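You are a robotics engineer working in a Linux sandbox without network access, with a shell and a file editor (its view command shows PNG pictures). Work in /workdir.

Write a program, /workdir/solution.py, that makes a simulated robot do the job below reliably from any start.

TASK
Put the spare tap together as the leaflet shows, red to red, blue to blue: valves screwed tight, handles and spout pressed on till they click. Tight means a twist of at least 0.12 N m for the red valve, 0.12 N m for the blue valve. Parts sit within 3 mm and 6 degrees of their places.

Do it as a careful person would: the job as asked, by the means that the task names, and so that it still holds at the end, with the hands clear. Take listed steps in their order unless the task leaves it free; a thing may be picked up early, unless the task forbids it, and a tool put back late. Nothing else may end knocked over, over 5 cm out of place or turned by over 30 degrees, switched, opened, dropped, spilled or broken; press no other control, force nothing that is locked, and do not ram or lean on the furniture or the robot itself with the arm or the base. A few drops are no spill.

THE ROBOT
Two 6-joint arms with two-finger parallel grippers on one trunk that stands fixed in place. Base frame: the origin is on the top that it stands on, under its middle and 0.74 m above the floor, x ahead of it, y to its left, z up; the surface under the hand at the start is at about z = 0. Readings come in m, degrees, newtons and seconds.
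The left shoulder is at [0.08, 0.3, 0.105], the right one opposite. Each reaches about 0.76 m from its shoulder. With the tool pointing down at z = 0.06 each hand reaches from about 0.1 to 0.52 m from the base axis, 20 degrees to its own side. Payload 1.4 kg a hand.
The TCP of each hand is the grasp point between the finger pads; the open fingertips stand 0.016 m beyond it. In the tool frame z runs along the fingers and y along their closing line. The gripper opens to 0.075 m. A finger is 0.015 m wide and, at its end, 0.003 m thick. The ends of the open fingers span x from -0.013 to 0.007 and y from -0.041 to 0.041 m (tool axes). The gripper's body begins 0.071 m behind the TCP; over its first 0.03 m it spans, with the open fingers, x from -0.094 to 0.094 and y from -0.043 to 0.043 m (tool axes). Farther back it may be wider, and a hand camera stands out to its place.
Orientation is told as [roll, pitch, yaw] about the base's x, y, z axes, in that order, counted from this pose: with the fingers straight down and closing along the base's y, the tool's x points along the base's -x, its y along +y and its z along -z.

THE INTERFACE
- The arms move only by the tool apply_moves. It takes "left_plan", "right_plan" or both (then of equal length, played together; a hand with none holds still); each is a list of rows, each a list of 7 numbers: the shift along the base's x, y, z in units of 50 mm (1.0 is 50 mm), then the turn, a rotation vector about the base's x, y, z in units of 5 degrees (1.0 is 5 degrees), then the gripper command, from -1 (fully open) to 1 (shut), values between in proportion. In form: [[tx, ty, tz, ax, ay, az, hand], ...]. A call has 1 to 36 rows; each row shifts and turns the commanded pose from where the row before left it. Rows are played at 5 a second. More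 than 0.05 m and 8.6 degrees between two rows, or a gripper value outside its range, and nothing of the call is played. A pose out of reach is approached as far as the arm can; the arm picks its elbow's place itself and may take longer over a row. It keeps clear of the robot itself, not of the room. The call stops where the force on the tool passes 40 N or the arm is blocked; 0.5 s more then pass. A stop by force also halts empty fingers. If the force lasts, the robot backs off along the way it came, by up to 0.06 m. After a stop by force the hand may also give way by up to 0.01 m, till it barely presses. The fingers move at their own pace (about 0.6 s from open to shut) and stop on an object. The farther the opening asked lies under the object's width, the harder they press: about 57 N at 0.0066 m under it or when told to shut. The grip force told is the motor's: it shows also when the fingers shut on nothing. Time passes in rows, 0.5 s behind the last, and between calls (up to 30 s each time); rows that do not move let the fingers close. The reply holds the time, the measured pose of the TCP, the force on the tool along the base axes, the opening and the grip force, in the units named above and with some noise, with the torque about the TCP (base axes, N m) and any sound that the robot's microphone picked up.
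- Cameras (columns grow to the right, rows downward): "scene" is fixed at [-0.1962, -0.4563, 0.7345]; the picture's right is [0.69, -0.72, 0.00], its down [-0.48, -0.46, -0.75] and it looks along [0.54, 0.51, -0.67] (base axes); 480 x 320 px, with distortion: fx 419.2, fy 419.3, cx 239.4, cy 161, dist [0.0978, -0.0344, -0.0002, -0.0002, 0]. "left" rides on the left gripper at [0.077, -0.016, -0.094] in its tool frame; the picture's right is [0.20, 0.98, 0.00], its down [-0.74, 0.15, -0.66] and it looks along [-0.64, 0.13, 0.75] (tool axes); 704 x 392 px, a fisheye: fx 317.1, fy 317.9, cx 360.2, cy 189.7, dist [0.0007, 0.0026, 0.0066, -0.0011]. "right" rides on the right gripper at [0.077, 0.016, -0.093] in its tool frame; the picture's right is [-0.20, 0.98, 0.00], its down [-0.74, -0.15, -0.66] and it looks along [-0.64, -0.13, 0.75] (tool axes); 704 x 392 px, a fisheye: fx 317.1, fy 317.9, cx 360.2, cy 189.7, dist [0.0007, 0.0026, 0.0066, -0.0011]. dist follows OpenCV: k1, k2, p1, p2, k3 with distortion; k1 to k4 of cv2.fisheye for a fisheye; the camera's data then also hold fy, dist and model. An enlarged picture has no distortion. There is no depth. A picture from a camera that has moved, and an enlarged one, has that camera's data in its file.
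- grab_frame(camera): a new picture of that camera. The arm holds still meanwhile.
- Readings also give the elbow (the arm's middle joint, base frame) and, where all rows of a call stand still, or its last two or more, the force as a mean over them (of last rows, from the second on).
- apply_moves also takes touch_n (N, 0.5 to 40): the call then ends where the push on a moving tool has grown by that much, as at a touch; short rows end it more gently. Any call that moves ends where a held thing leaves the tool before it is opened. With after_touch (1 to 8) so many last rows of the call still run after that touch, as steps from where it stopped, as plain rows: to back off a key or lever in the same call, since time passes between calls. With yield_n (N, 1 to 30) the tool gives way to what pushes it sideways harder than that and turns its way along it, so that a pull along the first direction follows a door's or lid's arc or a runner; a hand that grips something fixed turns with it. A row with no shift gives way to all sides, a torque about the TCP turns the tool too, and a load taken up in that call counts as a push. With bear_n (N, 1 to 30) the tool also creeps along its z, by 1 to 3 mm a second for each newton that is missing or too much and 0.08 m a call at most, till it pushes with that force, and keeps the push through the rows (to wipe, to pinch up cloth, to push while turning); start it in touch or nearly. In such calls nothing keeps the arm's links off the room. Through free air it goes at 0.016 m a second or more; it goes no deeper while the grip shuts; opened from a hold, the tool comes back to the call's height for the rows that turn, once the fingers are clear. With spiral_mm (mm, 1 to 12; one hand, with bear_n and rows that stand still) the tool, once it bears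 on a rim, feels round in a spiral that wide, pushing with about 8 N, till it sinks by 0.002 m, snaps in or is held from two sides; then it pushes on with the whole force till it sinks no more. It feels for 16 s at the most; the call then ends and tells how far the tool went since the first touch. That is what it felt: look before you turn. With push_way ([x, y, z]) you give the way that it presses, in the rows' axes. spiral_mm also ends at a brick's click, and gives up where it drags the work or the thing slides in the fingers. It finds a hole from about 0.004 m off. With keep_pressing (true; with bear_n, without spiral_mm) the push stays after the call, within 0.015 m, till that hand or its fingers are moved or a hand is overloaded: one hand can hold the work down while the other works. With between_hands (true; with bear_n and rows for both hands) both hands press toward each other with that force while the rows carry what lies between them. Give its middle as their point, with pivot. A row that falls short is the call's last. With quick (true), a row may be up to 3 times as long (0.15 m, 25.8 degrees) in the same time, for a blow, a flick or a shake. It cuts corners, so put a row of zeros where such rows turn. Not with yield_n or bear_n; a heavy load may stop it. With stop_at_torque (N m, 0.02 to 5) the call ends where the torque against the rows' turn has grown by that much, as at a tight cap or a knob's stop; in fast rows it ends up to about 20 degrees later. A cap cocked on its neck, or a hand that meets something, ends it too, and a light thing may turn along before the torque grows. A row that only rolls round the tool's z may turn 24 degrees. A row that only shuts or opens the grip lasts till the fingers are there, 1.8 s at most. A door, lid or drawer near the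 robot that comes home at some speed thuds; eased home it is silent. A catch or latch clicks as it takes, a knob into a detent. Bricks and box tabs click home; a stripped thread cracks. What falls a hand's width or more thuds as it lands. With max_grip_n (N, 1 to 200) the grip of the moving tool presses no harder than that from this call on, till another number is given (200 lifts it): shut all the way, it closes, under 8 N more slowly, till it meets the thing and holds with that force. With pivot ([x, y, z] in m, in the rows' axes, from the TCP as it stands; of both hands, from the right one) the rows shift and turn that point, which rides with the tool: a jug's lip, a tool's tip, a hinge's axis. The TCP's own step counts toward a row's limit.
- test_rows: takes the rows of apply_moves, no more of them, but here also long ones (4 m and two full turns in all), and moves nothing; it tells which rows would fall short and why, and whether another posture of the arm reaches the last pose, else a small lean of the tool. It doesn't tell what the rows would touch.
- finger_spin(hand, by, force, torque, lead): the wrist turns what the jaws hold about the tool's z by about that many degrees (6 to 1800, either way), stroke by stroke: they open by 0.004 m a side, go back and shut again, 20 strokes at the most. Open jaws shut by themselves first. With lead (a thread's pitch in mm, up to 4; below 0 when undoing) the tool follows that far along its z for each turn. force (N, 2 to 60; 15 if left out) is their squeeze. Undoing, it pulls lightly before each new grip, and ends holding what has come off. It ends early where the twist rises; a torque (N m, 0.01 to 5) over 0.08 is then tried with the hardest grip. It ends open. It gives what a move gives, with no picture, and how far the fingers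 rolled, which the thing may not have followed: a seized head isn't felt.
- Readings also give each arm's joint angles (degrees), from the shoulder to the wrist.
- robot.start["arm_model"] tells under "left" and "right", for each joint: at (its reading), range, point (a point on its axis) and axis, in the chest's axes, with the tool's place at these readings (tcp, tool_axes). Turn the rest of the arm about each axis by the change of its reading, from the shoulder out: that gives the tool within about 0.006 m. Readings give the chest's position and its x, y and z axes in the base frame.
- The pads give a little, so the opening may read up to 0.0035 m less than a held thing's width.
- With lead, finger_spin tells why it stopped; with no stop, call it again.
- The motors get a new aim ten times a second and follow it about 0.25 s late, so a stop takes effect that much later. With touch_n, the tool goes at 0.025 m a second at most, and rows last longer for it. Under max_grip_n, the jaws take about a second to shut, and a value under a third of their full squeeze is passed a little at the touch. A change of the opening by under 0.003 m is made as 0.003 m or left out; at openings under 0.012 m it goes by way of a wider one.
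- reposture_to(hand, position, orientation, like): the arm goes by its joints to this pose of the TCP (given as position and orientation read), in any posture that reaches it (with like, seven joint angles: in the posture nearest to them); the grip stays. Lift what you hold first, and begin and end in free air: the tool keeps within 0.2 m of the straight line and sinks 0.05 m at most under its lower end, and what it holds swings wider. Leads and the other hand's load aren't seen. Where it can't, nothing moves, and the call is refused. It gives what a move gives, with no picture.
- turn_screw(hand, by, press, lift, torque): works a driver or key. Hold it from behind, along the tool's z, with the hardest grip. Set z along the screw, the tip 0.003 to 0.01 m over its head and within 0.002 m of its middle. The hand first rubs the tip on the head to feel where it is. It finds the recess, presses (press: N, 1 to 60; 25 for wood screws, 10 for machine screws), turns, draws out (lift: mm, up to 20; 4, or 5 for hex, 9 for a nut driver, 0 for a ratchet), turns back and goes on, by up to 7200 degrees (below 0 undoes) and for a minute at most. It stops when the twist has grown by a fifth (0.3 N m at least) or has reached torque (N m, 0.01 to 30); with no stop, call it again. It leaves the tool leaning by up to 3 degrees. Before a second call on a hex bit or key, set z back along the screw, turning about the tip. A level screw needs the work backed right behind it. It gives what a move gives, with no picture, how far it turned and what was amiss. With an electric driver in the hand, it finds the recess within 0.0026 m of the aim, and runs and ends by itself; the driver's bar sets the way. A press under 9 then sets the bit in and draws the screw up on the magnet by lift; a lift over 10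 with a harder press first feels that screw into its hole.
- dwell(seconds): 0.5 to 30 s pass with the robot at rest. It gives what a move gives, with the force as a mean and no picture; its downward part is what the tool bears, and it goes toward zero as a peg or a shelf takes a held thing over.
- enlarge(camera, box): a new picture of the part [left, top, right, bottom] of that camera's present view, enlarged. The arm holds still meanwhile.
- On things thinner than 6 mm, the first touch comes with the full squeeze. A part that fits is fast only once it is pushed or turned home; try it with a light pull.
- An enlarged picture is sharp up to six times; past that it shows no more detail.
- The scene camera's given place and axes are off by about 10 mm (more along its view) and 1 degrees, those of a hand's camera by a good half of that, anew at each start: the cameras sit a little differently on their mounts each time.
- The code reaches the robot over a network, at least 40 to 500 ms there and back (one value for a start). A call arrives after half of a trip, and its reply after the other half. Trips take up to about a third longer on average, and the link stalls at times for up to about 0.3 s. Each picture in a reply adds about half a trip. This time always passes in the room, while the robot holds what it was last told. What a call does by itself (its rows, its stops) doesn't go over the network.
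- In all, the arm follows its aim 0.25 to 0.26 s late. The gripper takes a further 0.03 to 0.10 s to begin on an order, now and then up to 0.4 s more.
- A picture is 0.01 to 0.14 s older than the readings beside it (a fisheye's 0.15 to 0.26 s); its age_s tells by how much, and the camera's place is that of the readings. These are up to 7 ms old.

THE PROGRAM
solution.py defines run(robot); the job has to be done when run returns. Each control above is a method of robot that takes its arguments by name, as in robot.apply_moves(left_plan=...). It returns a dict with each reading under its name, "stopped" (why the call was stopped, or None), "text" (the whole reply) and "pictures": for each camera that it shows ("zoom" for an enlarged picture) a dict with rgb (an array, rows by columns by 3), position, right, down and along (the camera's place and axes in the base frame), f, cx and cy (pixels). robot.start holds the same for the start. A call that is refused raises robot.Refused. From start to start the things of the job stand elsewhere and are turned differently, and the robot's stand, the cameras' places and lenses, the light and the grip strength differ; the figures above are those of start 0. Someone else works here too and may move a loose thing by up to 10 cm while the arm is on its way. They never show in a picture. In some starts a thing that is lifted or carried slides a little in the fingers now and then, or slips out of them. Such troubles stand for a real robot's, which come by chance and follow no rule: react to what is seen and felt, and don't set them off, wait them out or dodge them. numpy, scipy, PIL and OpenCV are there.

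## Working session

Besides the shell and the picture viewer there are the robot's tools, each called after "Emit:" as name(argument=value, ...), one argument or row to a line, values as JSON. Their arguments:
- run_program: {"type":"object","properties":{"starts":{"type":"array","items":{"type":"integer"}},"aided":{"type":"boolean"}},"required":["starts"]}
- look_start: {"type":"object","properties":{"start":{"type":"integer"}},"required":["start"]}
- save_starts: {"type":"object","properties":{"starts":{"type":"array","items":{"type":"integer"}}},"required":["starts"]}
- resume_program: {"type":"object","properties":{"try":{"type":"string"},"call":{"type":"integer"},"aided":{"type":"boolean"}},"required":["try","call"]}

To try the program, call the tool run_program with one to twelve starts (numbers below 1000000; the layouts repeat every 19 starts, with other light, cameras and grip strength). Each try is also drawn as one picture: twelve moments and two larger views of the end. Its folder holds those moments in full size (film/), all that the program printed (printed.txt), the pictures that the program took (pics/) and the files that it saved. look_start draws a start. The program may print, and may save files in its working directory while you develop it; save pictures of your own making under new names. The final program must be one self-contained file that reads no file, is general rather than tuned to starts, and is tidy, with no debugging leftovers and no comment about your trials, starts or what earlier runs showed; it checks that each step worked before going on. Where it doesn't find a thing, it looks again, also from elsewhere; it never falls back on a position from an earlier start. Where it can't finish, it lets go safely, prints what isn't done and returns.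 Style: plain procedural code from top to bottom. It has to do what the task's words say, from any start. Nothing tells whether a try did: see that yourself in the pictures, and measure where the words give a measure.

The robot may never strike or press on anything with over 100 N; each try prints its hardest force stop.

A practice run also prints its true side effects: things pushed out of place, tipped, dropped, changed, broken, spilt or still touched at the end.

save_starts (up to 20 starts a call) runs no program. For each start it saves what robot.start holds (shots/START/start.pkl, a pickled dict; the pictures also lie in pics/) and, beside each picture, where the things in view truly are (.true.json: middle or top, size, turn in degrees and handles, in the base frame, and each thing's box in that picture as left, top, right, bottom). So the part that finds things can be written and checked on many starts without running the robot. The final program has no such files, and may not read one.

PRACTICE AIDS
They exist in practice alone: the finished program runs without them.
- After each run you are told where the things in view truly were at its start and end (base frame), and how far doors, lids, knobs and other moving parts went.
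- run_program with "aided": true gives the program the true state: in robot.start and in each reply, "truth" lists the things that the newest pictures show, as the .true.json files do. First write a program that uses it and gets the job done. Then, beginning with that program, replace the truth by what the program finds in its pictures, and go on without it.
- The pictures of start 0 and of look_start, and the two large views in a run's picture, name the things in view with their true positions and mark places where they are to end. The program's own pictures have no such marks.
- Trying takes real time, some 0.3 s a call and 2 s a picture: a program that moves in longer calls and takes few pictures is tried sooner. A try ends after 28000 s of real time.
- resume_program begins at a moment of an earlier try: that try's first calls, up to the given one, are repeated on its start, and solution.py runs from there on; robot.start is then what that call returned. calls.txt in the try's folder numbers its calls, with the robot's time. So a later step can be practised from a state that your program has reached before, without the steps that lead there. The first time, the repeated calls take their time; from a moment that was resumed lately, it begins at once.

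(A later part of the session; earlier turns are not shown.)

```bash
cd /workdir && cat src/g_plan.py
```

```text
# ---------------------------------------------------------------- the parts, and how to hold them

FINGER_OUTLINE = np.array([(7, 0, -25), (7, 0, 0), (6, 0, 16), (-6, 0, 17), (-14, 0, 0), (-34, 0, -25)]) * MM


def leaning(lean, turn=0.0):
    """A tool that points down a part's axis and closes along its y, then leans about y."""
    return about(1, lean * DEG) @ DOWN @ about(2, turn * DEG)


def finger_rim(R):
    t = np.linspace(0, 1, 20)[:, None]
    return np.vstack([a + t * (b - a) for a, b in zip(FINGER_OUTLINE[:-1], FINGER_OUTLINE[1:])]) @ R.T


def grasp_list(rows):
    """Tool frames in a part's frame, with the opening to come with, the width held, a drawback, and whether it can seat the part."""
    return dict(zip(("tool", "opening", "width", "cost", "seats"), map(np.array, zip(*rows))))


def some(grasps, which):
    return {key: column[which] for key, column in grasps.items()}


def tips_height(tool, opening):
    return apply(tool, [(x, y, 0.0167) for x in (-0.006, 0.006) for y in (-opening / 2 - 0.002, opening / 2 + 0.002)])[:, 2].min()


def valve_grasps():
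    """On the hexagon, or else, to get a valve out of a corner, on its thread or stem, with one finger brushing it, or end to end."""
    rows, lying = [], on_its_side(0, 0, 0)
    holds = ((0.0203, 1, 0.022, 0.0), (0.0152, -1, 0.019, 0.2), (0.0385, 1, 0.007, 0.4), (0.049, 1, 0.007, 0.6))
    for (edge, way, width, drawback), lean, turn, roll, spare in product(
            holds, (-45, -50, -55, -60, -65, -70, -80, -90, -100, -110, -120, -130), (0, 180), (0, -12, 12, -24, 24), (2, 4, 7, 11)):
        R, opening = leaning(lean, turn), width + 2 * spare * MM
        rim = finger_rim(R)
        for depth in np.arange(0.0095, 0.003, -0.001):
            x = depth - rim[:, 0].max()
            tool = flat(0, 0, roll * DEG) @ frame([x, 0, edge - way * (way * rim[np.abs(rim[:, 0] + x) < 0.012, 2]).min()], R)
            if tips_height(lying @ tool, opening) > 0.0015:
                cost = drawback + abs(roll) / 50 + 2 / spare - 0.18 + (0.0095 - depth) * 60
                rows.append((tool, opening, width, cost, drawback == 0 and lean > -85 and abs(roll) < 20))
                if spare == 4 and lean % 10 == 0:
                    rows += [(tool @ frame([0, side * (0.0035 + width / 10), 0]), opening, width, cost + 0.9, False) for side in (-1, 1)]
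                break
    for lean, turn, shift in product((0, -12, 12, -24, 24), (0, 180), (0, -0.003, 0.003)):
        tool = flat(0, shift, 90 * DEG) @ upright_grasp(lean, 1.5, 9) @ flat(0, 0, turn * DEG)
        rows.append((inv(lying) @ tool, 0.074, 0.062, 0.5 + abs(shift) * 80, False))
    return grasp_list(rows)


def upright_grasp(lean, lowest, middle):
    """From above, the fingertips down to one height and the pads centred on the axis at another."""
    R = leaning(lean)
    rim = finger_rim(R)
    z = lowest * MM - rim[:, 2].min()
    level = rim[np.abs(rim[:, 2] + z - middle * MM) < 0.001, 0]
    return frame([-(level.min() + level.max()) / 2, 0, z], R)


def upright_grasps(turn, lowest, middle, width, openings):
    return grasp_list((flat(0, 0, turn * DEG) @ upright_grasp(lean, lowest, middle), opening, width,
                       (lean / 35) ** 2 + 0.3 * k, True)
                      for lean in (0, -10, 10, -20, 20, -30, 30, -35, 35, -40, 40) for k, opening in enumerate(openings))


def spout_grasps():
    """On the rising tube, so that a push goes straight down the spigot, with the camera beside the bow, where it sees the collar."""
    grasps = grasp_list((frame([0, 0, z * MM], about(2, side * turn * DEG) @ leaning(lean)) @ frame([0.004, 0, -0.003]),
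                         0.046, 0.018, ((lean - 15) / 30) ** 2 + abs(z - 55) / 100, True)
                        for z, lean, turn, side in product((35, 50, 65, 80), (0, 10, 20, 25, 30, 40), range(70, 151, 10), (-1, 1)))
    balls = np.vstack([hand_balls(hand, 0.046) for hand in HANDS])
    X = apply(np.stack([backed(grasps["tool"], d) for d in (0, 0.02, 0.04)], 1), balls[:, :3])
    room = room_to(part_blocks("spout", np.eye(4)), X, balls[:, 3]).min(1)
    return some({**grasps, "cost": grasps["cost"] + np.maximum(1 - room / 0.008, 0)}, room > 0.003)


def turns(step):
    return flat(0, 0, np.arange(0, 360, step) * DEG)


def balls_of(points):
    return np.array(points, float) * MM


def part_blocks(kind, T):
    if kind == "valve":
        return [drum(T, 9.5, 0, 16), drum(T, 13.5, 16, 19), drum(T, 11.5, 19, 37), drum(T, 3.5, 37, 62)]
    if kind == "shroud":
        return [drum(T, 19.5, 0, 27)]
    if kind == "handle":
        return [drum(T, 11.8, 0, 27)] + [rod(*apply(T, np.array([(x, y, 19), (-x, -y, 19)]) * MM), 0.005) for x, y in ((24, 0), (0, 24))]
    line = apply(T, SPOUT_LINE)
    return [rod(a, b, 0.01) for a, b in zip(line[:-1], line[1:])]


SPOUT_LINE = np.array([(0, 0, 0)] + [(50 - 50 * np.cos(a), 0, 83 + 50 * np.sin(a))
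                                     for a in np.linspace(0, np.pi, 7)] + [(100, 0, 74)]) * MM
THREAD, PITCH = 0.006, 0.002
KINDS = {
    "valve": {
        "model": VALVE, "rolls": (0, 20, 40), "grasps": valve_grasps(), "seat": 0.06, "way_in": 0.03, "mouths": (0.016,),
        "pick_turns": turns(360), "seat_turns": turns(10),
        "balls": balls_of([(0, 0, 8, 9), (0, 0, 18, 13), (0, 0, 28, 11), (0, 0, 45, 4), (0, 0, 58, 4)])},
    "shroud": {
        "model": SHROUD, "rolls": (0,), "grasps": upright_grasps(0, 4, 9, 0.038, (0.066, 0.052)), "seat": 0.076, "way_in": 0.052, "mouths": (0.046, 0.021),
        "pick_turns": turns(15), "seat_turns": turns(15),
        "balls": balls_of([(x, y, z, 8) for x, y in ((12, 0), (-12, 0), (0, 12), (0, -12)) for z in (7, 20)])},
    "handle": {
        "model": HANDLE, "rolls": (0,), "grasps": upright_grasps(45, 11, 19, 0.026, (0.056, 0.044)), "seat": 0.1065, "way_in": 0.026, "mouths": (0.0155,),
        "pick_turns": turns(90), "seat_turns": turns(90),
        "balls": balls_of([(0, 0, 10, 11)] + [(x, y, 19, 6) for x, y in ((23, 0), (-23, 0), (0, 23), (0, -23))])},
    "spout": {
        "model": SPOUT, "rolls": (0,), "grasps": spout_grasps(), "seat": 0.082, "way_in": 0.032, "mouths": (0.023,),
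        "pick_turns": turns(360), "seat_turns": turns(360),
        "balls": np.vstack([np.c_[np.linspace(a, b, 3 + 3 * (a[2] == 0)), [0.011] * (3 + 3 * (a[2] == 0))] for a, b in zip(SPOUT_LINE[:-1], SPOUT_LINE[1:])]
                           + [balls_of([(0, 0, -14, 7)])])},
}


def kind_of(name):
    return name.split()[-1]


def post(tap, name):
    """The foot of the post on which a part belongs, turned as the part has to be."""
    return tap @ {"red": flat(0, 0.078), "blue": flat(0, -0.078), "spout": flat(0, 0, np.pi)}[name.split()[0]]


def seat(tap, name):
    return post(tap, name) @ frame([0, 0, KINDS[kind_of(name)]["seat"]])


# The tap's board is fixed in the room: the wall is this far behind it; the sill and the pane are this far to its right, and this high.
BACK_WALL = 0.405
WINDOW = ((0.665, 0.145), (0.785, 2.0))


def scenery(job, without=None):
    """Everything on the table, but for one part."""
    tap = job["tap"]
    blocks = fixtures(job) + [drum(tap, 16, 0, 82), rod(*apply(tap, [(0, -0.07, 0.045), (0, 0.07, 0.045)]), 0.01)]
    blocks += [drum(post(tap, colour), radius, 0, top) for colour in COLOURS for radius, top in ((20, 76), (27, 30))]
    blocks += [drum(np.eye(4), 50, 0, 70), drum(np.eye(4), 25, 0, 900), block(flat(tap[0, 3] + BACK_WALL + 0.5, 0), (0.5, 2, 2))]
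    blocks += [block(flat(0, tap[1, 3] - distance - 0.5), (2, 0.5, height)) for distance, height in WINDOW]
    blocks += [block(job["things"]["leaflet"] @ frame([0.075, 0, 0.132], about(1, 30 * DEG)) @ frame([0.05, 0, 0]), (0.052, 0.212, 0.155))]
    for name, T in job["parts"].items():
        if name != without:
            blocks += part_blocks(kind_of(name), T) + [block(T @ frame([0.05, 0, 0.095]), (0.04, 0, 0.025), 0.0, 0.008)] * (name == "spout")
    return blocks


def other_hand(hand):
    return HANDS[hand == "left"]


def mirrored(hand, degrees):
    """A posture that is given for the right arm."""
    return np.array(degrees) * DEG * ([1] * 6 if hand == "right" else [-1, 1, 1, 1, -1, -1])


PARKED = (-58, -38, 103, 82, 24, 111)


def obstacles(job, hand, without=None, other_posture=None):
    """What one arm has to keep clear of: the scenery and the other arm, parked unless its posture is given."""
    other = other_hand(hand)
    shoulder, elbow, wrist, tool = chain(other, mirrored(other, PARKED) if other_posture is None else other_posture)
    return scenery(job, without) + [
        drum(frame(arm_base(other)), 50, 0, 70), rod(shoulder, elbow, 0.055), rod(elbow, wrist, 0.055),
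        rod(wrist, tool[:3, 3], 0.07), rod(*apply(tool, [(-0.07, 0, -0.09), (0.085, 0, -0.1)]), 0.055)]


def ease(arm, tools, gaps, blocks):
    """How well a hand gets through each sequence of tool frames: up to 2, and -9 where it doesn't."""
    q = motor_posture(arm, tools)
    room = joint_room(q).min(-1)
    ok = (room > 1 * DEG) & (np.abs(np.diff(q, axis=-2)).max((-1, -2), initial=0) < 40 * DEG)
    score, gaps = np.full(room.shape, -9.0), np.broadcast_to(gaps, room.shape)
    for gap in np.unique(gaps[ok]):
        these = ok & (gaps == gap)
        clear = np.concatenate([clearance(arm, chunk, hand_balls(arm["hand"], gap), blocks, True).min(-1)
                                for chunk in np.array_split(q[these], these.sum() // 200 + 1)])
        roomy = 1.5 * np.sqrt(np.clip(clear / 0.01, 0, 1)) + 0.5 * np.minimum(room[these] / (8 * DEG), 1)
        score[these] = np.where(clear > -0.004, roomy + 700 * np.minimum(clear, 0), -9)
    return score


STAND_OFF, LIFT = 0.04, 0.03


def pick_ease(arm, grasps, poses, blocks):
    """For each pose of a part on the table and each grasp: how well it can be taken or put down."""
    tools = poses[:, None] @ grasps["tool"]
    ways = np.stack([backed(tools, STAND_OFF), backed(tools, 0.018), tools, raised(tools, LIFT - 0.004)], -3)
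    return ease(arm, ways, grasps["opening"], blocks)


def seat_ease(arm, kind, grasps, poses, blocks):
    way_in = KINDS[kind]["way_in"]
    tools = raised(poses[:, None] @ grasps["tool"], THREAD * (kind == "valve"))
    down = np.stack([raised(tools, way_in), raised(tools, way_in / 2), tools], -3)
    away = np.stack([tools, backed(tools, 0.015), backed(tools, 0.03)], -3)
    return np.minimum(ease(arm, down, grasps["width"], blocks), ease(arm, away, grasps["width"] + 0.016, blocks) + 0.3)


def best_transfer(arm, grasps, starts, ends, blocks, end_ease):
    """The best grasp, with the poses of the part at which it begins and ends; grasps like those that failed count less."""
    pick = pick_ease(arm, grasps, starts, blocks)
    for failed in arm["failed"]:
        change = inv(failed) @ starts[:, None] @ grasps["tool"]
        pick -= 0.6 * (norm(change[..., :3, 3], axis=-1) < 0.012) * (np.trace(change[..., :3, :3], axis1=-2, axis2=-1) > 2.85)
    shortlist = np.argsort(grasps["cost"] - pick.max(0))[:250]
    shortlist = shortlist[pick.max(0)[shortlist] > -9]
    if not len(shortlist) or not len(ends):
        return {"score": -9}
    pick, grasps = pick[:, None, shortlist], some(grasps, shortlist)
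    put = end_ease(grasps)
    score = 0.6 * np.minimum(pick, put) + 0.2 * (pick + put) - grasps["cost"]
    i, j, g = np.unravel_index(score.argmax(), score.shape)
    return {**some(grasps, g), "score": score.max(), "hand": arm["hand"], "start": starts[i], "end": ends[j]}


def plan_seating(job, name, seats):
    """The best hand and grasp to bring a part from where it is to one of these poses on the tap."""
    kind, plans = kind_of(name), []
    for arm in job["arms"].values():
        blocks = obstacles(job, arm["hand"], name)
        plans.append(best_transfer(arm, seating_grasps(kind), job["parts"][name] @ KINDS[kind]["pick_turns"], seats, blocks,
                                   lambda grasps: seat_ease(arm, kind, grasps, seats, blocks)))
    return {**max(plans, key=lambda plan: plan["score"]), "to_seat": True}


def seating_grasps(kind):
    grasps = some(KINDS[kind]["grasps"], KINDS[kind]["grasps"]["seats"])
    return {**grasps, "cost": grasps["cost"] + (kind == "valve") * np.abs(grasps["tool"][:, 2, 2] + 0.55)}


def plan_relay(job, name, seats):
    """The best hand and grasp to bring a part to a free spot from which it can be seated."""
    kind, spots, plans, onward = kind_of(name), free_spots(job, name), [], []
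    blocks = {hand: obstacles(job, hand, name) for hand in HANDS}
    for hand, arm in job["arms"].items():
        grasps = some(seating_grasps(kind), np.argsort(seating_grasps(kind)["cost"])[:400 // len(seats)])
        onward.append((np.minimum(pick_ease(arm, grasps, spots, blocks[hand]), seat_ease(arm, kind, grasps, seats, blocks[hand]).max(0))
                       - grasps["cost"]).max(1))
    onward = np.max(onward, 0)
    spots = spots[onward > max(onward.max() - 0.4, 0)]
    spots = spots[::len(spots) // 40 + 1]
    for hand, arm in job["arms"].items():
        plans.append(best_transfer(arm, KINDS[kind]["grasps"], job["parts"][name] @ KINDS[kind]["pick_turns"], spots, blocks[hand],
                                   lambda grasps: pick_ease(arm, grasps, spots, blocks[hand])))
    plan = max(plans, key=lambda plan: plan["score"])
    return {**plan, "score": plan["score"] - 0.5, "to_seat": False}


def plan_transfer(job, name):
    """Chooses hand and grasp to bring a part to its seat or, where none does that well, to a better spot first."""
    seats = seat(job["tap"], name) @ KINDS[kind_of(name)]["seat_turns"]
    plan = plan_seating(job, name, seats)
    if plan["score"] < 0.8:
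        plan = max(plan, plan_relay(job, name, seats), key=lambda plan: plan["score"])
    if plan["score"] < -6:
        raise Trouble(f"no hand can get at the {name}")
    return plan


def free_spots(job, name):
    """Poses in which a part can be put down on open table; for the spout, turned otherwise in its holder."""
    if name == "spout":
        spots = job["parts"][name] @ flat(0, 0, np.outer((-1, 1), np.arange(0, 101, 10)) * DEG)
        free = room_to(scenery(job, name), apply(spots, SPOUT_LINE[3:]), 0.014) > 0.008
        free[:, 0] = True
        return spots[np.minimum.accumulate(free, 1)]
    x, y = (v.ravel() for v in np.meshgrid(np.arange(0.12, 0.45, 0.04), np.arange(-0.48, 0.49, 0.04)))
    blocks = scenery(job, name) + [drum(frame(arm_base(hand)), 70, 0, 100) for hand in HANDS]
    room = room_to(blocks, np.c_[x, y, 0 * x + 0.015][:, None], 0.0)
    free = (room > 0.055) & (np.abs(y - job["tap"][1, 3]) < 0.42)
    x, y, yaw = np.broadcast_arrays(x[free, None], y[free, None], np.arange(0, 360, 30) * DEG)
    return (on_its_side if kind_of(name) == "valve" else flat)(x.ravel(), y.ravel(), yaw.ravel())


SPARE_TURN = 30 * DEG


def plan_strokes(job, name):
    """Chooses a hand, its grasp on a valve in its post at the start of a stroke, the stroke's angle and a way to come by."""
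    yaws, plans = np.arange(360, 0, -10) * DEG, []
    place = seat(job["tap"], name)
    for arm, lean in product(job["arms"].values(), (0, -15, 15, -30, 30)):
        blocks = obstacles(job, arm["hand"], name)
        grasps = flat(0, 0, yaws) @ upright_grasp(lean, 21.5, 28)
        turning = ease(arm, np.stack([place @ grasps, raised(place, THREAD) @ grasps], 1), 0.04, blocks)
        for way in np.array([(0, 0, -50), (-35, 0, -10), (35, 0, -10)]) * MM:
            tools = np.stack([raised(place, THREAD) @ grasps @ frame(way * t) for t in (1, 0.5)], 1)
            coming = ease(arm, tools, 0.05, blocks)
            for span in (120, 60):
                worst = np.min([np.roll(turning, -k) for k in range(span // 10 + 4)] + [coming], 0)
                score = worst + span / 200 - abs(lean) / 60 - 0.03 * np.abs(motor_posture(arm, place @ grasps)[:, 5] + span * DEG / 2)
                k = score.argmax()
                plans.append({"score": score[k], "hand": arm["hand"], "tool": grasps[k], "span": span * DEG, "way": way})
    plan = max(plans, key=lambda plan: plan["score"])
    if plan["score"] < -3:
        raise Trouble(f"no hand has room to turn the {name}")
    return plan


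def as_held(arm):
    return grasp_list([(inv(arm["held"]), arm["gap"] + 0.016, arm["gap"], 0.0, True)])


def handiest(arm, poses, score):
    """Of the poses of a held part with a good score, one that is near the arm's present posture."""
    if not len(poses) or score.max() < -3:
        raise Trouble(f"the {arm['load']} can't be put there as it is held")
    return poses[np.argmax(score - 0.1 * np.abs(motor_posture(arm, poses @ inv(arm["held"])) - arm["q"]).max(1))]
```

```bash
cd /workdir && cat src/h_act.py
```

```text
# ---------------------------------------------------------------- moving

def read_pose(reply, hand):
    R = Rotation.from_euler("xyz", reply[hand + "_orientation"], degrees=True).as_matrix()
    return frame(reply[hand + "_position"], R @ DOWN)


def new_job(robot):
    job = {"robot": robot, "arms": {}, "things": {}, "parts": {}, "on_tap": set(), "clicked": set()}
    for hand in HANDS:
        tool = read_pose(robot.start, hand)
        job["arms"][hand] = {"hand": hand, "errors": USUAL_ERRORS, "sightings": [], "q": inverse(hand, tool), "slack": np.zeros(6),
                             "mount": inv(tool) @ camera_of(robot.start["pictures"][hand])["T"], "opening": OPEN, "load": None,
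                             "failed": []}
    note_readings(job, robot.start)
    return job


def note_readings(job, reply):
    for hand, arm in job["arms"].items():
        q = inverse(hand, read_pose(reply, hand))
        arm["slack"] = np.clip(arm["slack"] + (q - arm["q"]) / max(arm["errors"][10], 0.1 * DEG), -1, 1)
        arm.update(q=q, gap=reply[hand + "_finger_gap"], force=np.array(reply[hand + "_wrist_force"]))


def call(job, control, **arguments):
    try:
        reply = getattr(job["robot"], control)(**arguments)
    except job["robot"].Refused as refusal:
        raise Trouble(f"{control} was refused: {refusal}")
    if "left_position" in reply:
        note_readings(job, reply)
    return reply


def tool_of(arm):
    return true_tool(arm["hand"], arm["errors"], arm["q"], arm["slack"])


def play(job, paths, pace=1.0, rest=0, **options):
    """Leads the arms through close sequences of postures; pace is a share of the top speed."""
    plans = {}
    for hand, path in paths.items():
        arm = job["arms"][hand]
        plans[hand] = rows_through(forward(hand, np.vstack([arm["q"], path])), 1 - 2 * arm["opening"] / OPEN, 0.045 * pace, 8.2 * DEG * pace)
    count = max(map(len, plans.values())) + rest
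    for first in range(0, count, 36):
        rows = {hand + "_plan": (plan + [[0.0] * 6 + plan[-1][6:]] * (count - len(plan)))[first:first + 36] for hand, plan in plans.items()}
        reply = call(job, "apply_moves", **rows, **options)
        if reply["stopped"]:
            return reply
    for hand, path in paths.items():
        arm = job["arms"][hand]
        for left_to_go in arm["q"] - path:
            arm["slack"] = np.where(np.abs(left_to_go) > 1.5 * DEG, np.sign(left_to_go), arm["slack"])
    return reply


def follow(job, arm, tools, pace, rest=0, **options):
    """Leads a hand through a close sequence of true tool frames, the first being where it is."""
    q = motor_posture(arm, tools)
    slack = np.clip(arm["slack"] + (q[1:] - q[0]) / (0.05 * DEG), -1, 1)
    return play(job, {arm["hand"]: q[1:] + arm["errors"][10] * slack}, pace, rest, **options)


def glide(job, arm, T, pace=0.4, rest=0, **options):
    """Moves a hand straight to where it is truly at T."""
    start = tool_of(arm)
    t = np.linspace(0, 1, int(apart(start, T) / 0.004 + norm(untwist(inv(start) @ T)[3:]) / (2 * DEG)) + 2)[:, None]
    R = rot(t * rvec(T[:3, :3] @ start[:3, :3].T)) @ start[:3, :3]
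    return follow(job, arm, frame(start[:3, 3] + t * (T[:3, 3] - start[:3, 3]), R), pace, rest, **options)


def press(job, arm, force, rows, **options):
    """Lets a hand creep straight down till it pushes with that force."""
    ends = forward(arm["hand"], motor_posture(arm, np.array([tool_of(arm), raised(tool_of(arm), -0.01)])))
    way = [float(v) for v in unit(ends[1, :3, 3] - ends[0, :3, 3])]
    still = [[0.0] * 6 + [1 - 2 * arm["opening"] / OPEN]] * rows
    return call(job, "apply_moves", **{arm["hand"] + "_plan": still}, bear_n=force, push_way=way, **options)


GIVE = np.array([0.25, 0.25, 0.35, 5.5, 5.5, 5.5]) * DEG


def bear_down(job, arm, force):
    """Winds each soft joint up by its share, so that the hand pushes down harder by that force, and no more to the side."""
    levers = (forward(arm["hand"], arm["q"] + 1e-4 * np.eye(6)) - forward(arm["hand"], arm["q"]))[:, 2, 3] / 1e-4
    return play(job, {arm["hand"]: between(arm["q"], arm["q"] - force * levers * GIVE)[1:]}, 0.12, 3)


def settle_at(job, arm, T, within=0.0007):
    """Glides to T, and again while the readings show that the hand has stopped short."""
    for _ in range(4):
        if glide(job, arm, T, rest=2)["stopped"] or apart(tool_of(arm), T) > 0.009:
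            raise Trouble(f"the {arm['hand']} hand met something")
        if apart(tool_of(arm), T) < within:
            break


def set_opening(job, arm, opening, **options):
    arm["opening"] = min(opening, OPEN)
    return call(job, "apply_moves", **{arm["hand"] + "_plan": [[0.0] * 6 + [1 - 2 * arm["opening"] / OPEN]] * 2}, **options)


def load_balls(arm):
    if arm["load"] is None:
        return hand_balls(arm["hand"], max(arm["gap"], arm["opening"]))
    balls = KINDS[kind_of(arm["load"])]["balls"]
    return hand_balls(arm["hand"], arm["gap"], np.c_[apply(arm["held"], balls[:, :3]), balls[:, 3]])


def travel(job, arm, q):
    """Takes an arm round all known obstacles to a posture."""
    for _ in range(2):
        blocks = obstacles(job, arm["hand"], arm["load"], job["arms"][other_hand(arm["hand"])]["q"])
        corners = find_path(arm, arm["q"], q, load_balls(arm), blocks)
        path = np.vstack([between(a, b, 2 * DEG)[1:] for a, b in zip(corners[:-1], corners[1:])])
        reply = play(job, {arm["hand"]: path}, 0.8, 3)
        if reply["stopped"]:
            raise Trouble(f"the {arm['hand']} arm was stopped on its way: {reply['stopped']}")
        if np.abs(arm["q"] - q).max() < 4 * DEG:
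            return
    raise Trouble(f"the {arm['hand']} arm didn't get where it should")


def make_way(job, hand):
    """Parks the other arm, and gives this one."""
    other = job["arms"][other_hand(hand)]
    if np.abs(other["q"] - mirrored(other["hand"], PARKED)).max() > 6 * DEG:
        travel(job, other, mirrored(other["hand"], PARKED))
    return job["arms"][hand]


# ---------------------------------------------------------------- looking

def look(job, arm):
    reply = call(job, "grab_frame", camera=arm["hand"])
    cam = prepare(camera_of(reply["pictures"][arm["hand"]]))
    cam.update({key: arm[key] for key in ("hand", "q", "slack", "gap")})
    aim_camera(job, cam)
    if "tap" in job:
        mark_taken(job, cam)
    return cam


def look_closer(job, cam, model, T):
    """An enlarged picture of a shape that is in the hand camera's present view."""
    uv = project(cam, apply(T, outline(model, apply(inv(T), cam["T"][:3, 3]), 0.004)[0]))
    size = min(np.ptp(uv, axis=0).max() + 50, 300)
    corner = np.clip((uv.min(0) + uv.max(0) - size) / 2, 0, np.array(cam["hidden"].shape[::-1]) - size)
    reply = call(job, "enlarge", camera=cam["hand"], box=[int(v) for v in np.r_[corner, corner + size]])
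    zoom = camera_of(reply["pictures"]["zoom"])
    zoom = {**zoom, "rgb": cv2.resize(zoom["rgb"], None, fx=0.75, fy=0.75, interpolation=cv2.INTER_AREA),
            "f": zoom["f"] * 0.75, "c": (zoom["c"] + 0.5) * 0.75 - 0.5}
    zoom = prepare(zoom, cam["cast"])
    zoom.update({key: cam[key] for key in ("hand", "q", "slack", "gap")})
    return aim_camera(job, zoom)


def screened(job, cam, without):
    """A picture that knows which things other than one may hide what lies behind them."""
    solids = placed(TAP, job["tap"]) if without != "tap" else []
    if "holder" in job["things"] and without != "holder":
        solids = solids + placed(HOLDER[:1], job["things"]["holder"])
    arm = job["arms"][cam["hand"]]
    for name, T in job["parts"].items():
        if name != without:
            solids = solids + placed(KINDS[kind_of(name)]["model"], cam["tool"] @ arm["held"] if name == arm["load"] else T)
    return {**cam, "screen": solids}


def refit(cam, model, T, axes, spread, reach, first=(0, 0, 0)):
    """Fits a shape that is near T; spread (mm, degrees) tells how it may have moved along and about the axes."""
    local = inv(axes) @ T
    model, spread = placed(model, local), np.array(spread) * np.repeat([MM, DEG], 3)
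    fitted, quality, H = fit([cam], model, slide(cam, model, shifted(axes, first), reach)[1], spread, prior=axes)
    return fitted @ local, quality, H


def sight_tap(job, cam):
    """The tap's pose in this picture, or None; a good sighting also improves the arm's calibration."""
    view = screened(job, cam, "tap")
    if len(edges_in(view, TAP, job["tap"])[0]) < 110:
        return None
    T, quality, H = refit(view, TAP, job["tap"], job["tap"], (10, 10, 10, 2, 2, 2), 24)
    show(view, TAP, T, quality, job["tap"], job["tap"])
    if quality < 0.45:
        return None
    note_sighting(job, cam, T, H)
    seen = inv(cam["T"]) @ T
    calibrate(job)
    return aim_camera(job, cam)["T"] @ seen


def viewpoint(job, arm, point, distance=0.2, unlike=()):
    """The best posture in which a hand's camera looks at a point, from another side than those in unlike, and its merit."""
    tilt, heading, roll = (v.ravel() * DEG for v in np.meshgrid((5, 15, 25, 35, 45), range(0, 360, 30), range(0, 360, 20)))
    R = about(2, heading) @ about(1, np.pi - tilt) @ about(2, roll)
    tools = frame(point - distance * R[..., 2], R @ about(0, -8 * DEG)) @ inv(arm["mount"])
    blocks = obstacles(job, arm["hand"])
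    q = motor_posture(arm, tools)
    ok = joint_room(q) > 3 * DEG
    if not ok.any():
        return None, -9
    q, way, tilt = q[ok], -R[ok, :, 2], tilt[ok]
    room = clearance(arm, q, hand_balls(arm["hand"], OPEN), blocks)
    sight = room_to(blocks, point + way[:, None] * np.arange(0.06, distance, 0.01)[:, None], 0.0)
    merit = np.minimum(room / 0.03, 1) + np.minimum(sight / 0.03, 1) - tilt - 0.1 * np.abs(q - arm["q"]).max(1) - 9 * (room < 0.015)
    for eye in unlike:
        merit -= 2 * np.maximum(1 - angle_between(way, eye - point) / (35 * DEG), 0)
    return q[merit.argmax()], merit.max()
```

```bash
cd /workdir && sed -n 1,270p src/i_steps.py
```

```text
# ---------------------------------------------------------------- measuring a part

COLOURED = {"valve": np.vstack([r * about(2, np.arange(0, 360, 20) * DEG)[..., 0] + [0, 0, z]
                                for r, z in ((0.0093, 0.0033), (0.005, 0), (0.0065, 0.0373))]),
            "handle": 0.004 * about(2, np.arange(0, 360, 30) * DEG)[..., 0] + [0, 0, 0.026]}


def has_its_colour(cam, name, T):
    """False where the coloured places of a part are in sight and have another colour."""
    kind = kind_of(name)
    if kind not in COLOURED:
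        return True
    X = COLOURED[kind][in_sight(KINDS[kind]["model"], COLOURED[kind], apply(inv(T), cam["T"][:3, 3]))]
    uv = project(cam, apply(T, X))
    uv = uv[shows(cam, uv)]
    return len(uv) < 5 or sample(tint(cam, name.split()[0]), uv).mean() > 0.25


def match(job, cam, name, T, axes, spread, reach, rolls=(0,)):
    """The pose of a part that is near T in a picture, and the share of its edges that were found."""
    model, view = KINDS[kind_of(name)]["model"], screened(job, cam, name)
    sight = unit(axes[:3, 3] - cam["T"][:3, 3])
    tries = []
    for depths in ((0, -4, 4), (-2, 2, -7, 7)):
        tries += [refit(view, model, T @ flat(0, 0, turn * DEG), axes, spread, reach, sight * depth * MM) for turn in rolls for depth in depths]
        fitted, quality, _ = max(tries, key=lambda found: found[1])
        if quality > 0.5 or quality < 0.2:
            break
    show(view, model, fitted, quality, T, axes)
    return fitted, quality * (name == job["arms"][cam["hand"]]["load"] or has_its_colour(cam, name, fitted))


def measure(job, cam, name, T, axes, spread, reach):
    """The pose of a part that is near T, from a picture and an enlargement of it, or None if it isn't there."""
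    kind = kind_of(name)
    fitted, quality = match(job, cam, name, T, axes, spread, reach, KINDS[kind]["rolls"])
    if quality < SURE:
        return None
    zoom = look_closer(job, cam, KINDS[kind]["model"], fitted)
    fitted, quality = match(job, zoom, name, fitted, fitted @ inv(T) @ axes, np.array(spread) * 0.6, 16)
    if quality < SURE:
        return None
    if kind in ("valve", "shroud"):
        return frame(fitted[:3, 3], swing(T[:3, 2], fitted[:3, 2]) @ T[:3, :3])
    return fitted


SURE = 0.33
LEEWAY = {"valve": (3, 4, 4, 8, 4, 12), "shroud": (4, 4, 3, 1, 1, 8), "handle": (4, 4, 3, 1, 1, 8), "spout": (4, 4, 3, 1.5, 1.5, 8)}


def measure_loose(job, cam, name, T, unsure=1.0):
    """Notes where a part is if it is near T, and tells whether it is."""
    kind = kind_of(name)
    T = measure(job, cam, name, T, T @ MIDDLES[kind], np.array(LEEWAY[kind]) * unsure, 24)
    if T is not None:
        job["parts"][name] = T
    return T is not None


def sees_held(job, arm, cam):
    """Notes how a hand holds its load, and tells whether the picture shows that."""
    name, T = arm["load"], cam["tool"] @ arm["held"]
    y, z = cam["tool"][:3, 1], T[:3, 2]
    x = unit(np.cross(y, z)) if abs(y @ z) < 0.7 else T[:3, 0]
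    axes = frame(cam["tool"][:3, 3], np.c_[x, np.cross(z, x), z])
    if kind_of(name) == "handle":
        T = frame(T[:3, 3], axes[:3, :3] @ about(2, -45 * DEG))
    T = measure(job, cam, name, T, axes, (4, 1.5, 4, 2, 8, 12), 24) if arm["gap"] > 0.003 else None
    if T is not None:
        arm["held"] = inv(cam["tool"]) @ T
    return T is not None


def measure_held(job, arm, cam):
    if not sees_held(job, arm, cam):
        raise Trouble(f"the {arm['load']} " + ("has slipped from the fingers" if arm["gap"] < 0.003 else "sits awry in the fingers"))


# ---------------------------------------------------------------- keeping track of the parts

SURVEY = ((6, -12, 100, 79, -42, -77), (-5, -14, 90, 72, 45, 105), (22, -30, 100, 80, 35, 110), (-20, -35, 98, 82, 35, 108), PARKED)


def survey(job):
    """Lifts both hands, looks the table over, and finds the tap and everything round it."""
    arms, cams = job["arms"].values(), []
    starts = {arm["hand"]: forward(arm["hand"], arm["q"]) for arm in arms}
    lifted = {hand: np.array([raised(T, 0.02), frame(T[:3, 3] * [1, 1, 0] + [-0.01, 0, 0.27], about(1, -33 * DEG) @ DOWN)])
              for hand, T in starts.items()}
    play(job, {hand: inverse(hand, T) for hand, T in lifted.items()})
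    for posture in SURVEY:
        reply = play(job, {arm["hand"]: between(arm["q"], mirrored(arm["hand"], posture), 2 * DEG)[1:] for arm in arms}, rest=1)
        if reply["stopped"]:
            raise Trouble(f"the arms were stopped while looking round: {reply['stopped']}")
        cams += [look(job, arm) for arm in arms]
    for arm in arms:
        arm["mount"] = camera_mount(arm["hand"], [{**cam, "T": arm["mount"], "hidden": cam["blind"]} for cam in cams if cam["hand"] == arm["hand"]])
    find_tap(job, [aim_camera(job, cam) for cam in cams])
    job["things"]["leaflet"] = find_leaflet(cams)
    for cam in cams:
        mark_taken(job, cam)
    note_holder(job, cams)
    kit = find_board(job, cams, FILTER_BLOCK)
    if kit is not None:
        job["things"]["kit"] = flat(*kit[:2, 3], wrap(yaw_of(kit), np.pi))
    for kind in FINDERS:
        for found in agreed(job, cams, kind):
            names = [f"{colour} {kind}" for colour in COLOURS if found["colour"] in (colour, None)]
            names = [name for name in names if name not in job["parts"]]
            if names:
                job["parts"][names[0]] = found["T"]


def look_round(job, postures):
    """Pictures of both hands' cameras from those of some postures high over the table for which there is room."""
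    cams = []
    for hand, posture in product(HANDS, postures):
        arm, q = make_way(job, hand), mirrored(hand, posture)
        if clearance(arm, q, hand_balls(hand, OPEN), obstacles(job, hand)) > 0.02:
            arm["opening"] = OPEN
            travel(job, arm, q)
            cams.append(look(job, arm))
    return cams


def note_holder(job, cams):
    """Finds the holder anew, and the spout in it."""
    before = job["things"].pop("holder", None)
    holder = find_board(job, cams, HOLDER)
    if holder is not None and "spout" not in job["on_tap"]:
        job["parts"]["spout"] = find_spout(cams, holder)[0]
    if holder is not None or before is not None:
        job["things"]["holder"] = before if holder is None else holder


def leads(job, cams, name):
    """Poses at which the pictures suggest that a part may be, the likeliest first."""
    kind = kind_of(name)
    if kind == "spout":
        note_holder(job, cams)
        return [job["parts"][name]] if name in job["parts"] else []
    others = [T for other, T in job["parts"].items() if other != name and kind_of(other) == kind]
    return [found["T"] for found in agreed(job, cams, kind)
            if found["colour"] in (name.split()[0], None) and all(apart(found["T"], T) > 0.025 for T in others)][:3]


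def plainly_in_view(job, cam, name, model, T):
    return apart(cam["T"], T) < 0.35 and len(edges_in(screened(job, cam, name), model, T)[0]) > 0.8 * len(
        edges_in({**cam, "hidden": np.zeros_like(cam["hidden"])}, model, T)[0]) and in_view(cam, model, T) > 0.6


def check_neighbours(job, cam, but):
    """Follows the holder and the other loose parts in a picture, which may have been moved."""
    holder = job["things"].get("holder")
    if holder is not None and plainly_in_view(job, cam, "holder", HOLDER, holder):
        T, quality, _ = refit(screened(job, cam, "holder"), HOLDER, holder, holder, (6, 6, 3, 1, 1, 3), 20)
        show(screened(job, cam, "holder"), HOLDER, T, quality, holder, holder)
        if quality < 0.45:
            note_holder(job, [cam])
        else:
            job["things"]["holder"] = on_table(T)
    for name, T in list(job["parts"].items()):
        kind = kind_of(name)
        if name != but and name not in job["on_tap"] and plainly_in_view(job, cam, name, KINDS[kind]["model"], T):
            for lead in lazily(T, lambda: leads(job, [cam], name)):
                fitted, quality = match(job, cam, name, lead, lead @ MIDDLES[kind], LEEWAY[kind], 16)
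                if quality > SURE:
                    job["parts"][name] = shifted(lead, ((fitted - lead) @ MIDDLES[kind])[:3, 3] * [1, 1, 0]) if kind != "spout" else fitted
                    break


def lazily(first, rest):
    yield first
    yield from rest()


def hover(job, point, distance, unlike=()):
    """A picture of a point from close by, taken by the hand that sees it better."""
    views = {hand: viewpoint(job, job["arms"][hand], point, distance, unlike) for hand in HANDS}
    hand = max(HANDS, key=lambda hand: views[hand][1])
    if views[hand][1] < -4:
        raise Trouble("no camera gets near enough")
    arm = make_way(job, hand)
    arm["opening"] = OPEN
    travel(job, arm, views[hand][0])
    cam = look(job, arm)
    sight_tap(job, cam)
    return cam


def locate(job, name):
    """Finds a part from close by: where it was last seen, near there, or wherever a new survey shows it."""
    kind = kind_of(name)
    distance = 0.28 if kind == "spout" else 0.2
    places, rounds = [job["parts"][name]] if name in job["parts"] else [], [SURVEY, OUTSKIRTS]
    for _ in range(8):
        while rounds and not places:
            places = leads(job, look_round(job, rounds.pop(0)), name)
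        if not places:
            break
        T = places.pop(0)
        cam = hover(job, (T @ MIDDLES[kind])[:3, 3], distance)
        for lead in lazily(T, lambda: leads(job, [cam], name)):
            if apart(lead @ MIDDLES[kind], T @ MIDDLES[kind]) > 0.06:
                places.append(lead)
            elif measure_loose(job, cam, name, lead, 1.5):
                check_neighbours(job, cam, name)
                return
    raise Trouble(f"the {name} is nowhere to be seen")


OUTSKIRTS = ((-57, -9, 80, 62, 17, 115), (-110, -40, 112, 82, 45, 90))


# ---------------------------------------------------------------- taking a part and putting it down

def grip(job, name, plan):
    """Comes up to a part, looking at it on the way, and shuts the fingers on it."""
    arm = make_way(job, plan["hand"])
    grasp = inv(job["parts"][name]) @ plan["start"] @ plan["tool"]
    stand_off = backed(job["parts"][name] @ grasp, STAND_OFF)
    arm["failed"].append(job["parts"][name] @ grasp)
    set_opening(job, arm, plan["opening"])
    travel(job, arm, motor_posture(arm, stand_off))
    try:
        for distance in (0.018, 0.0):
            if not measure_loose(job, look(job, arm), name, job["parts"][name]):
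                raise Trouble(f"the {name} isn't where it was")
            settle_at(job, arm, backed(job["parts"][name] @ grasp, distance))
        set_opening(job, arm, 0.0, max_grip_n=200)
        dbg("gap", arm["gap"], plan["width"], arm["force"])
        if abs(arm["gap"] - plan["width"]) > min(0.0065, plan["width"] / 2):
            raise Trouble(f"the fingers missed the {name}")
    except Trouble:
        set_opening(job, arm, plan["opening"])
        glide(job, arm, stand_off, rest=2)
        raise
    arm.update(load=name, held=inv(plan["tool"]), failed=[])
    return arm


def lift(job, arm, height):
    glide(job, arm, raised(tool_of(arm), height), 0.3, 2)
    measure_held(job, arm, look(job, arm))


def holder_rise(job, cam, hole, height):
    """How far the holder has come up with the spout, which is lifted out of its hole by that height."""
    view, body = screened(job, cam, "holder"), frame([0.07, 0, -0.027])
    fits = [refit(view, HOLDER, T @ body, T, (3, 3, 3, 2, 2, 5), 12)
            for T in (hole @ frame([0, 0, rise], about(1, rise / 0.17)) for rise in np.linspace(0, height, 4))]
    dbg("holder rise", [(round(f[1], 2), round((f[0] @ inv(body))[2, 3] / MM - 27)) for f in fits])
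    rises = [((T @ inv(body))[2, 3] - 0.027, quality) for T, quality, _ in fits]
    return max(rises, key=lambda pair: pair[1] + 0.08 * (pair[0] < 0.008))[0]


def draw_out(job, arm):
    """Eases the spout out of its hole, leaning toward the holder's far end: else the holder jams on the spigot and comes along."""
    measure_held(job, arm, look(job, arm))
    spout = tool_of(arm) @ arm["held"]
    along = np.arctan2(*(job["things"]["holder"] - spout)[1::-1, 3])
    hole = flat(*apply(spout, [0, 0, -0.008])[:2], along, 0.027)
    upright = frame([0, 0, 0.008]) @ inv(hole) @ flat(*hole[:2, 3], yaw_of(spout), spout[2, 3]) @ inv(arm["held"])
    height = 0.0
    for sideways in (0, 2, -2, 3.5, -3.5, 0):
        leaning_tool = hole @ frame([0, 0, -0.008], about(0, sideways * DEG) @ about(1, 2.5 * DEG)) @ upright
        rise = 0.0
```

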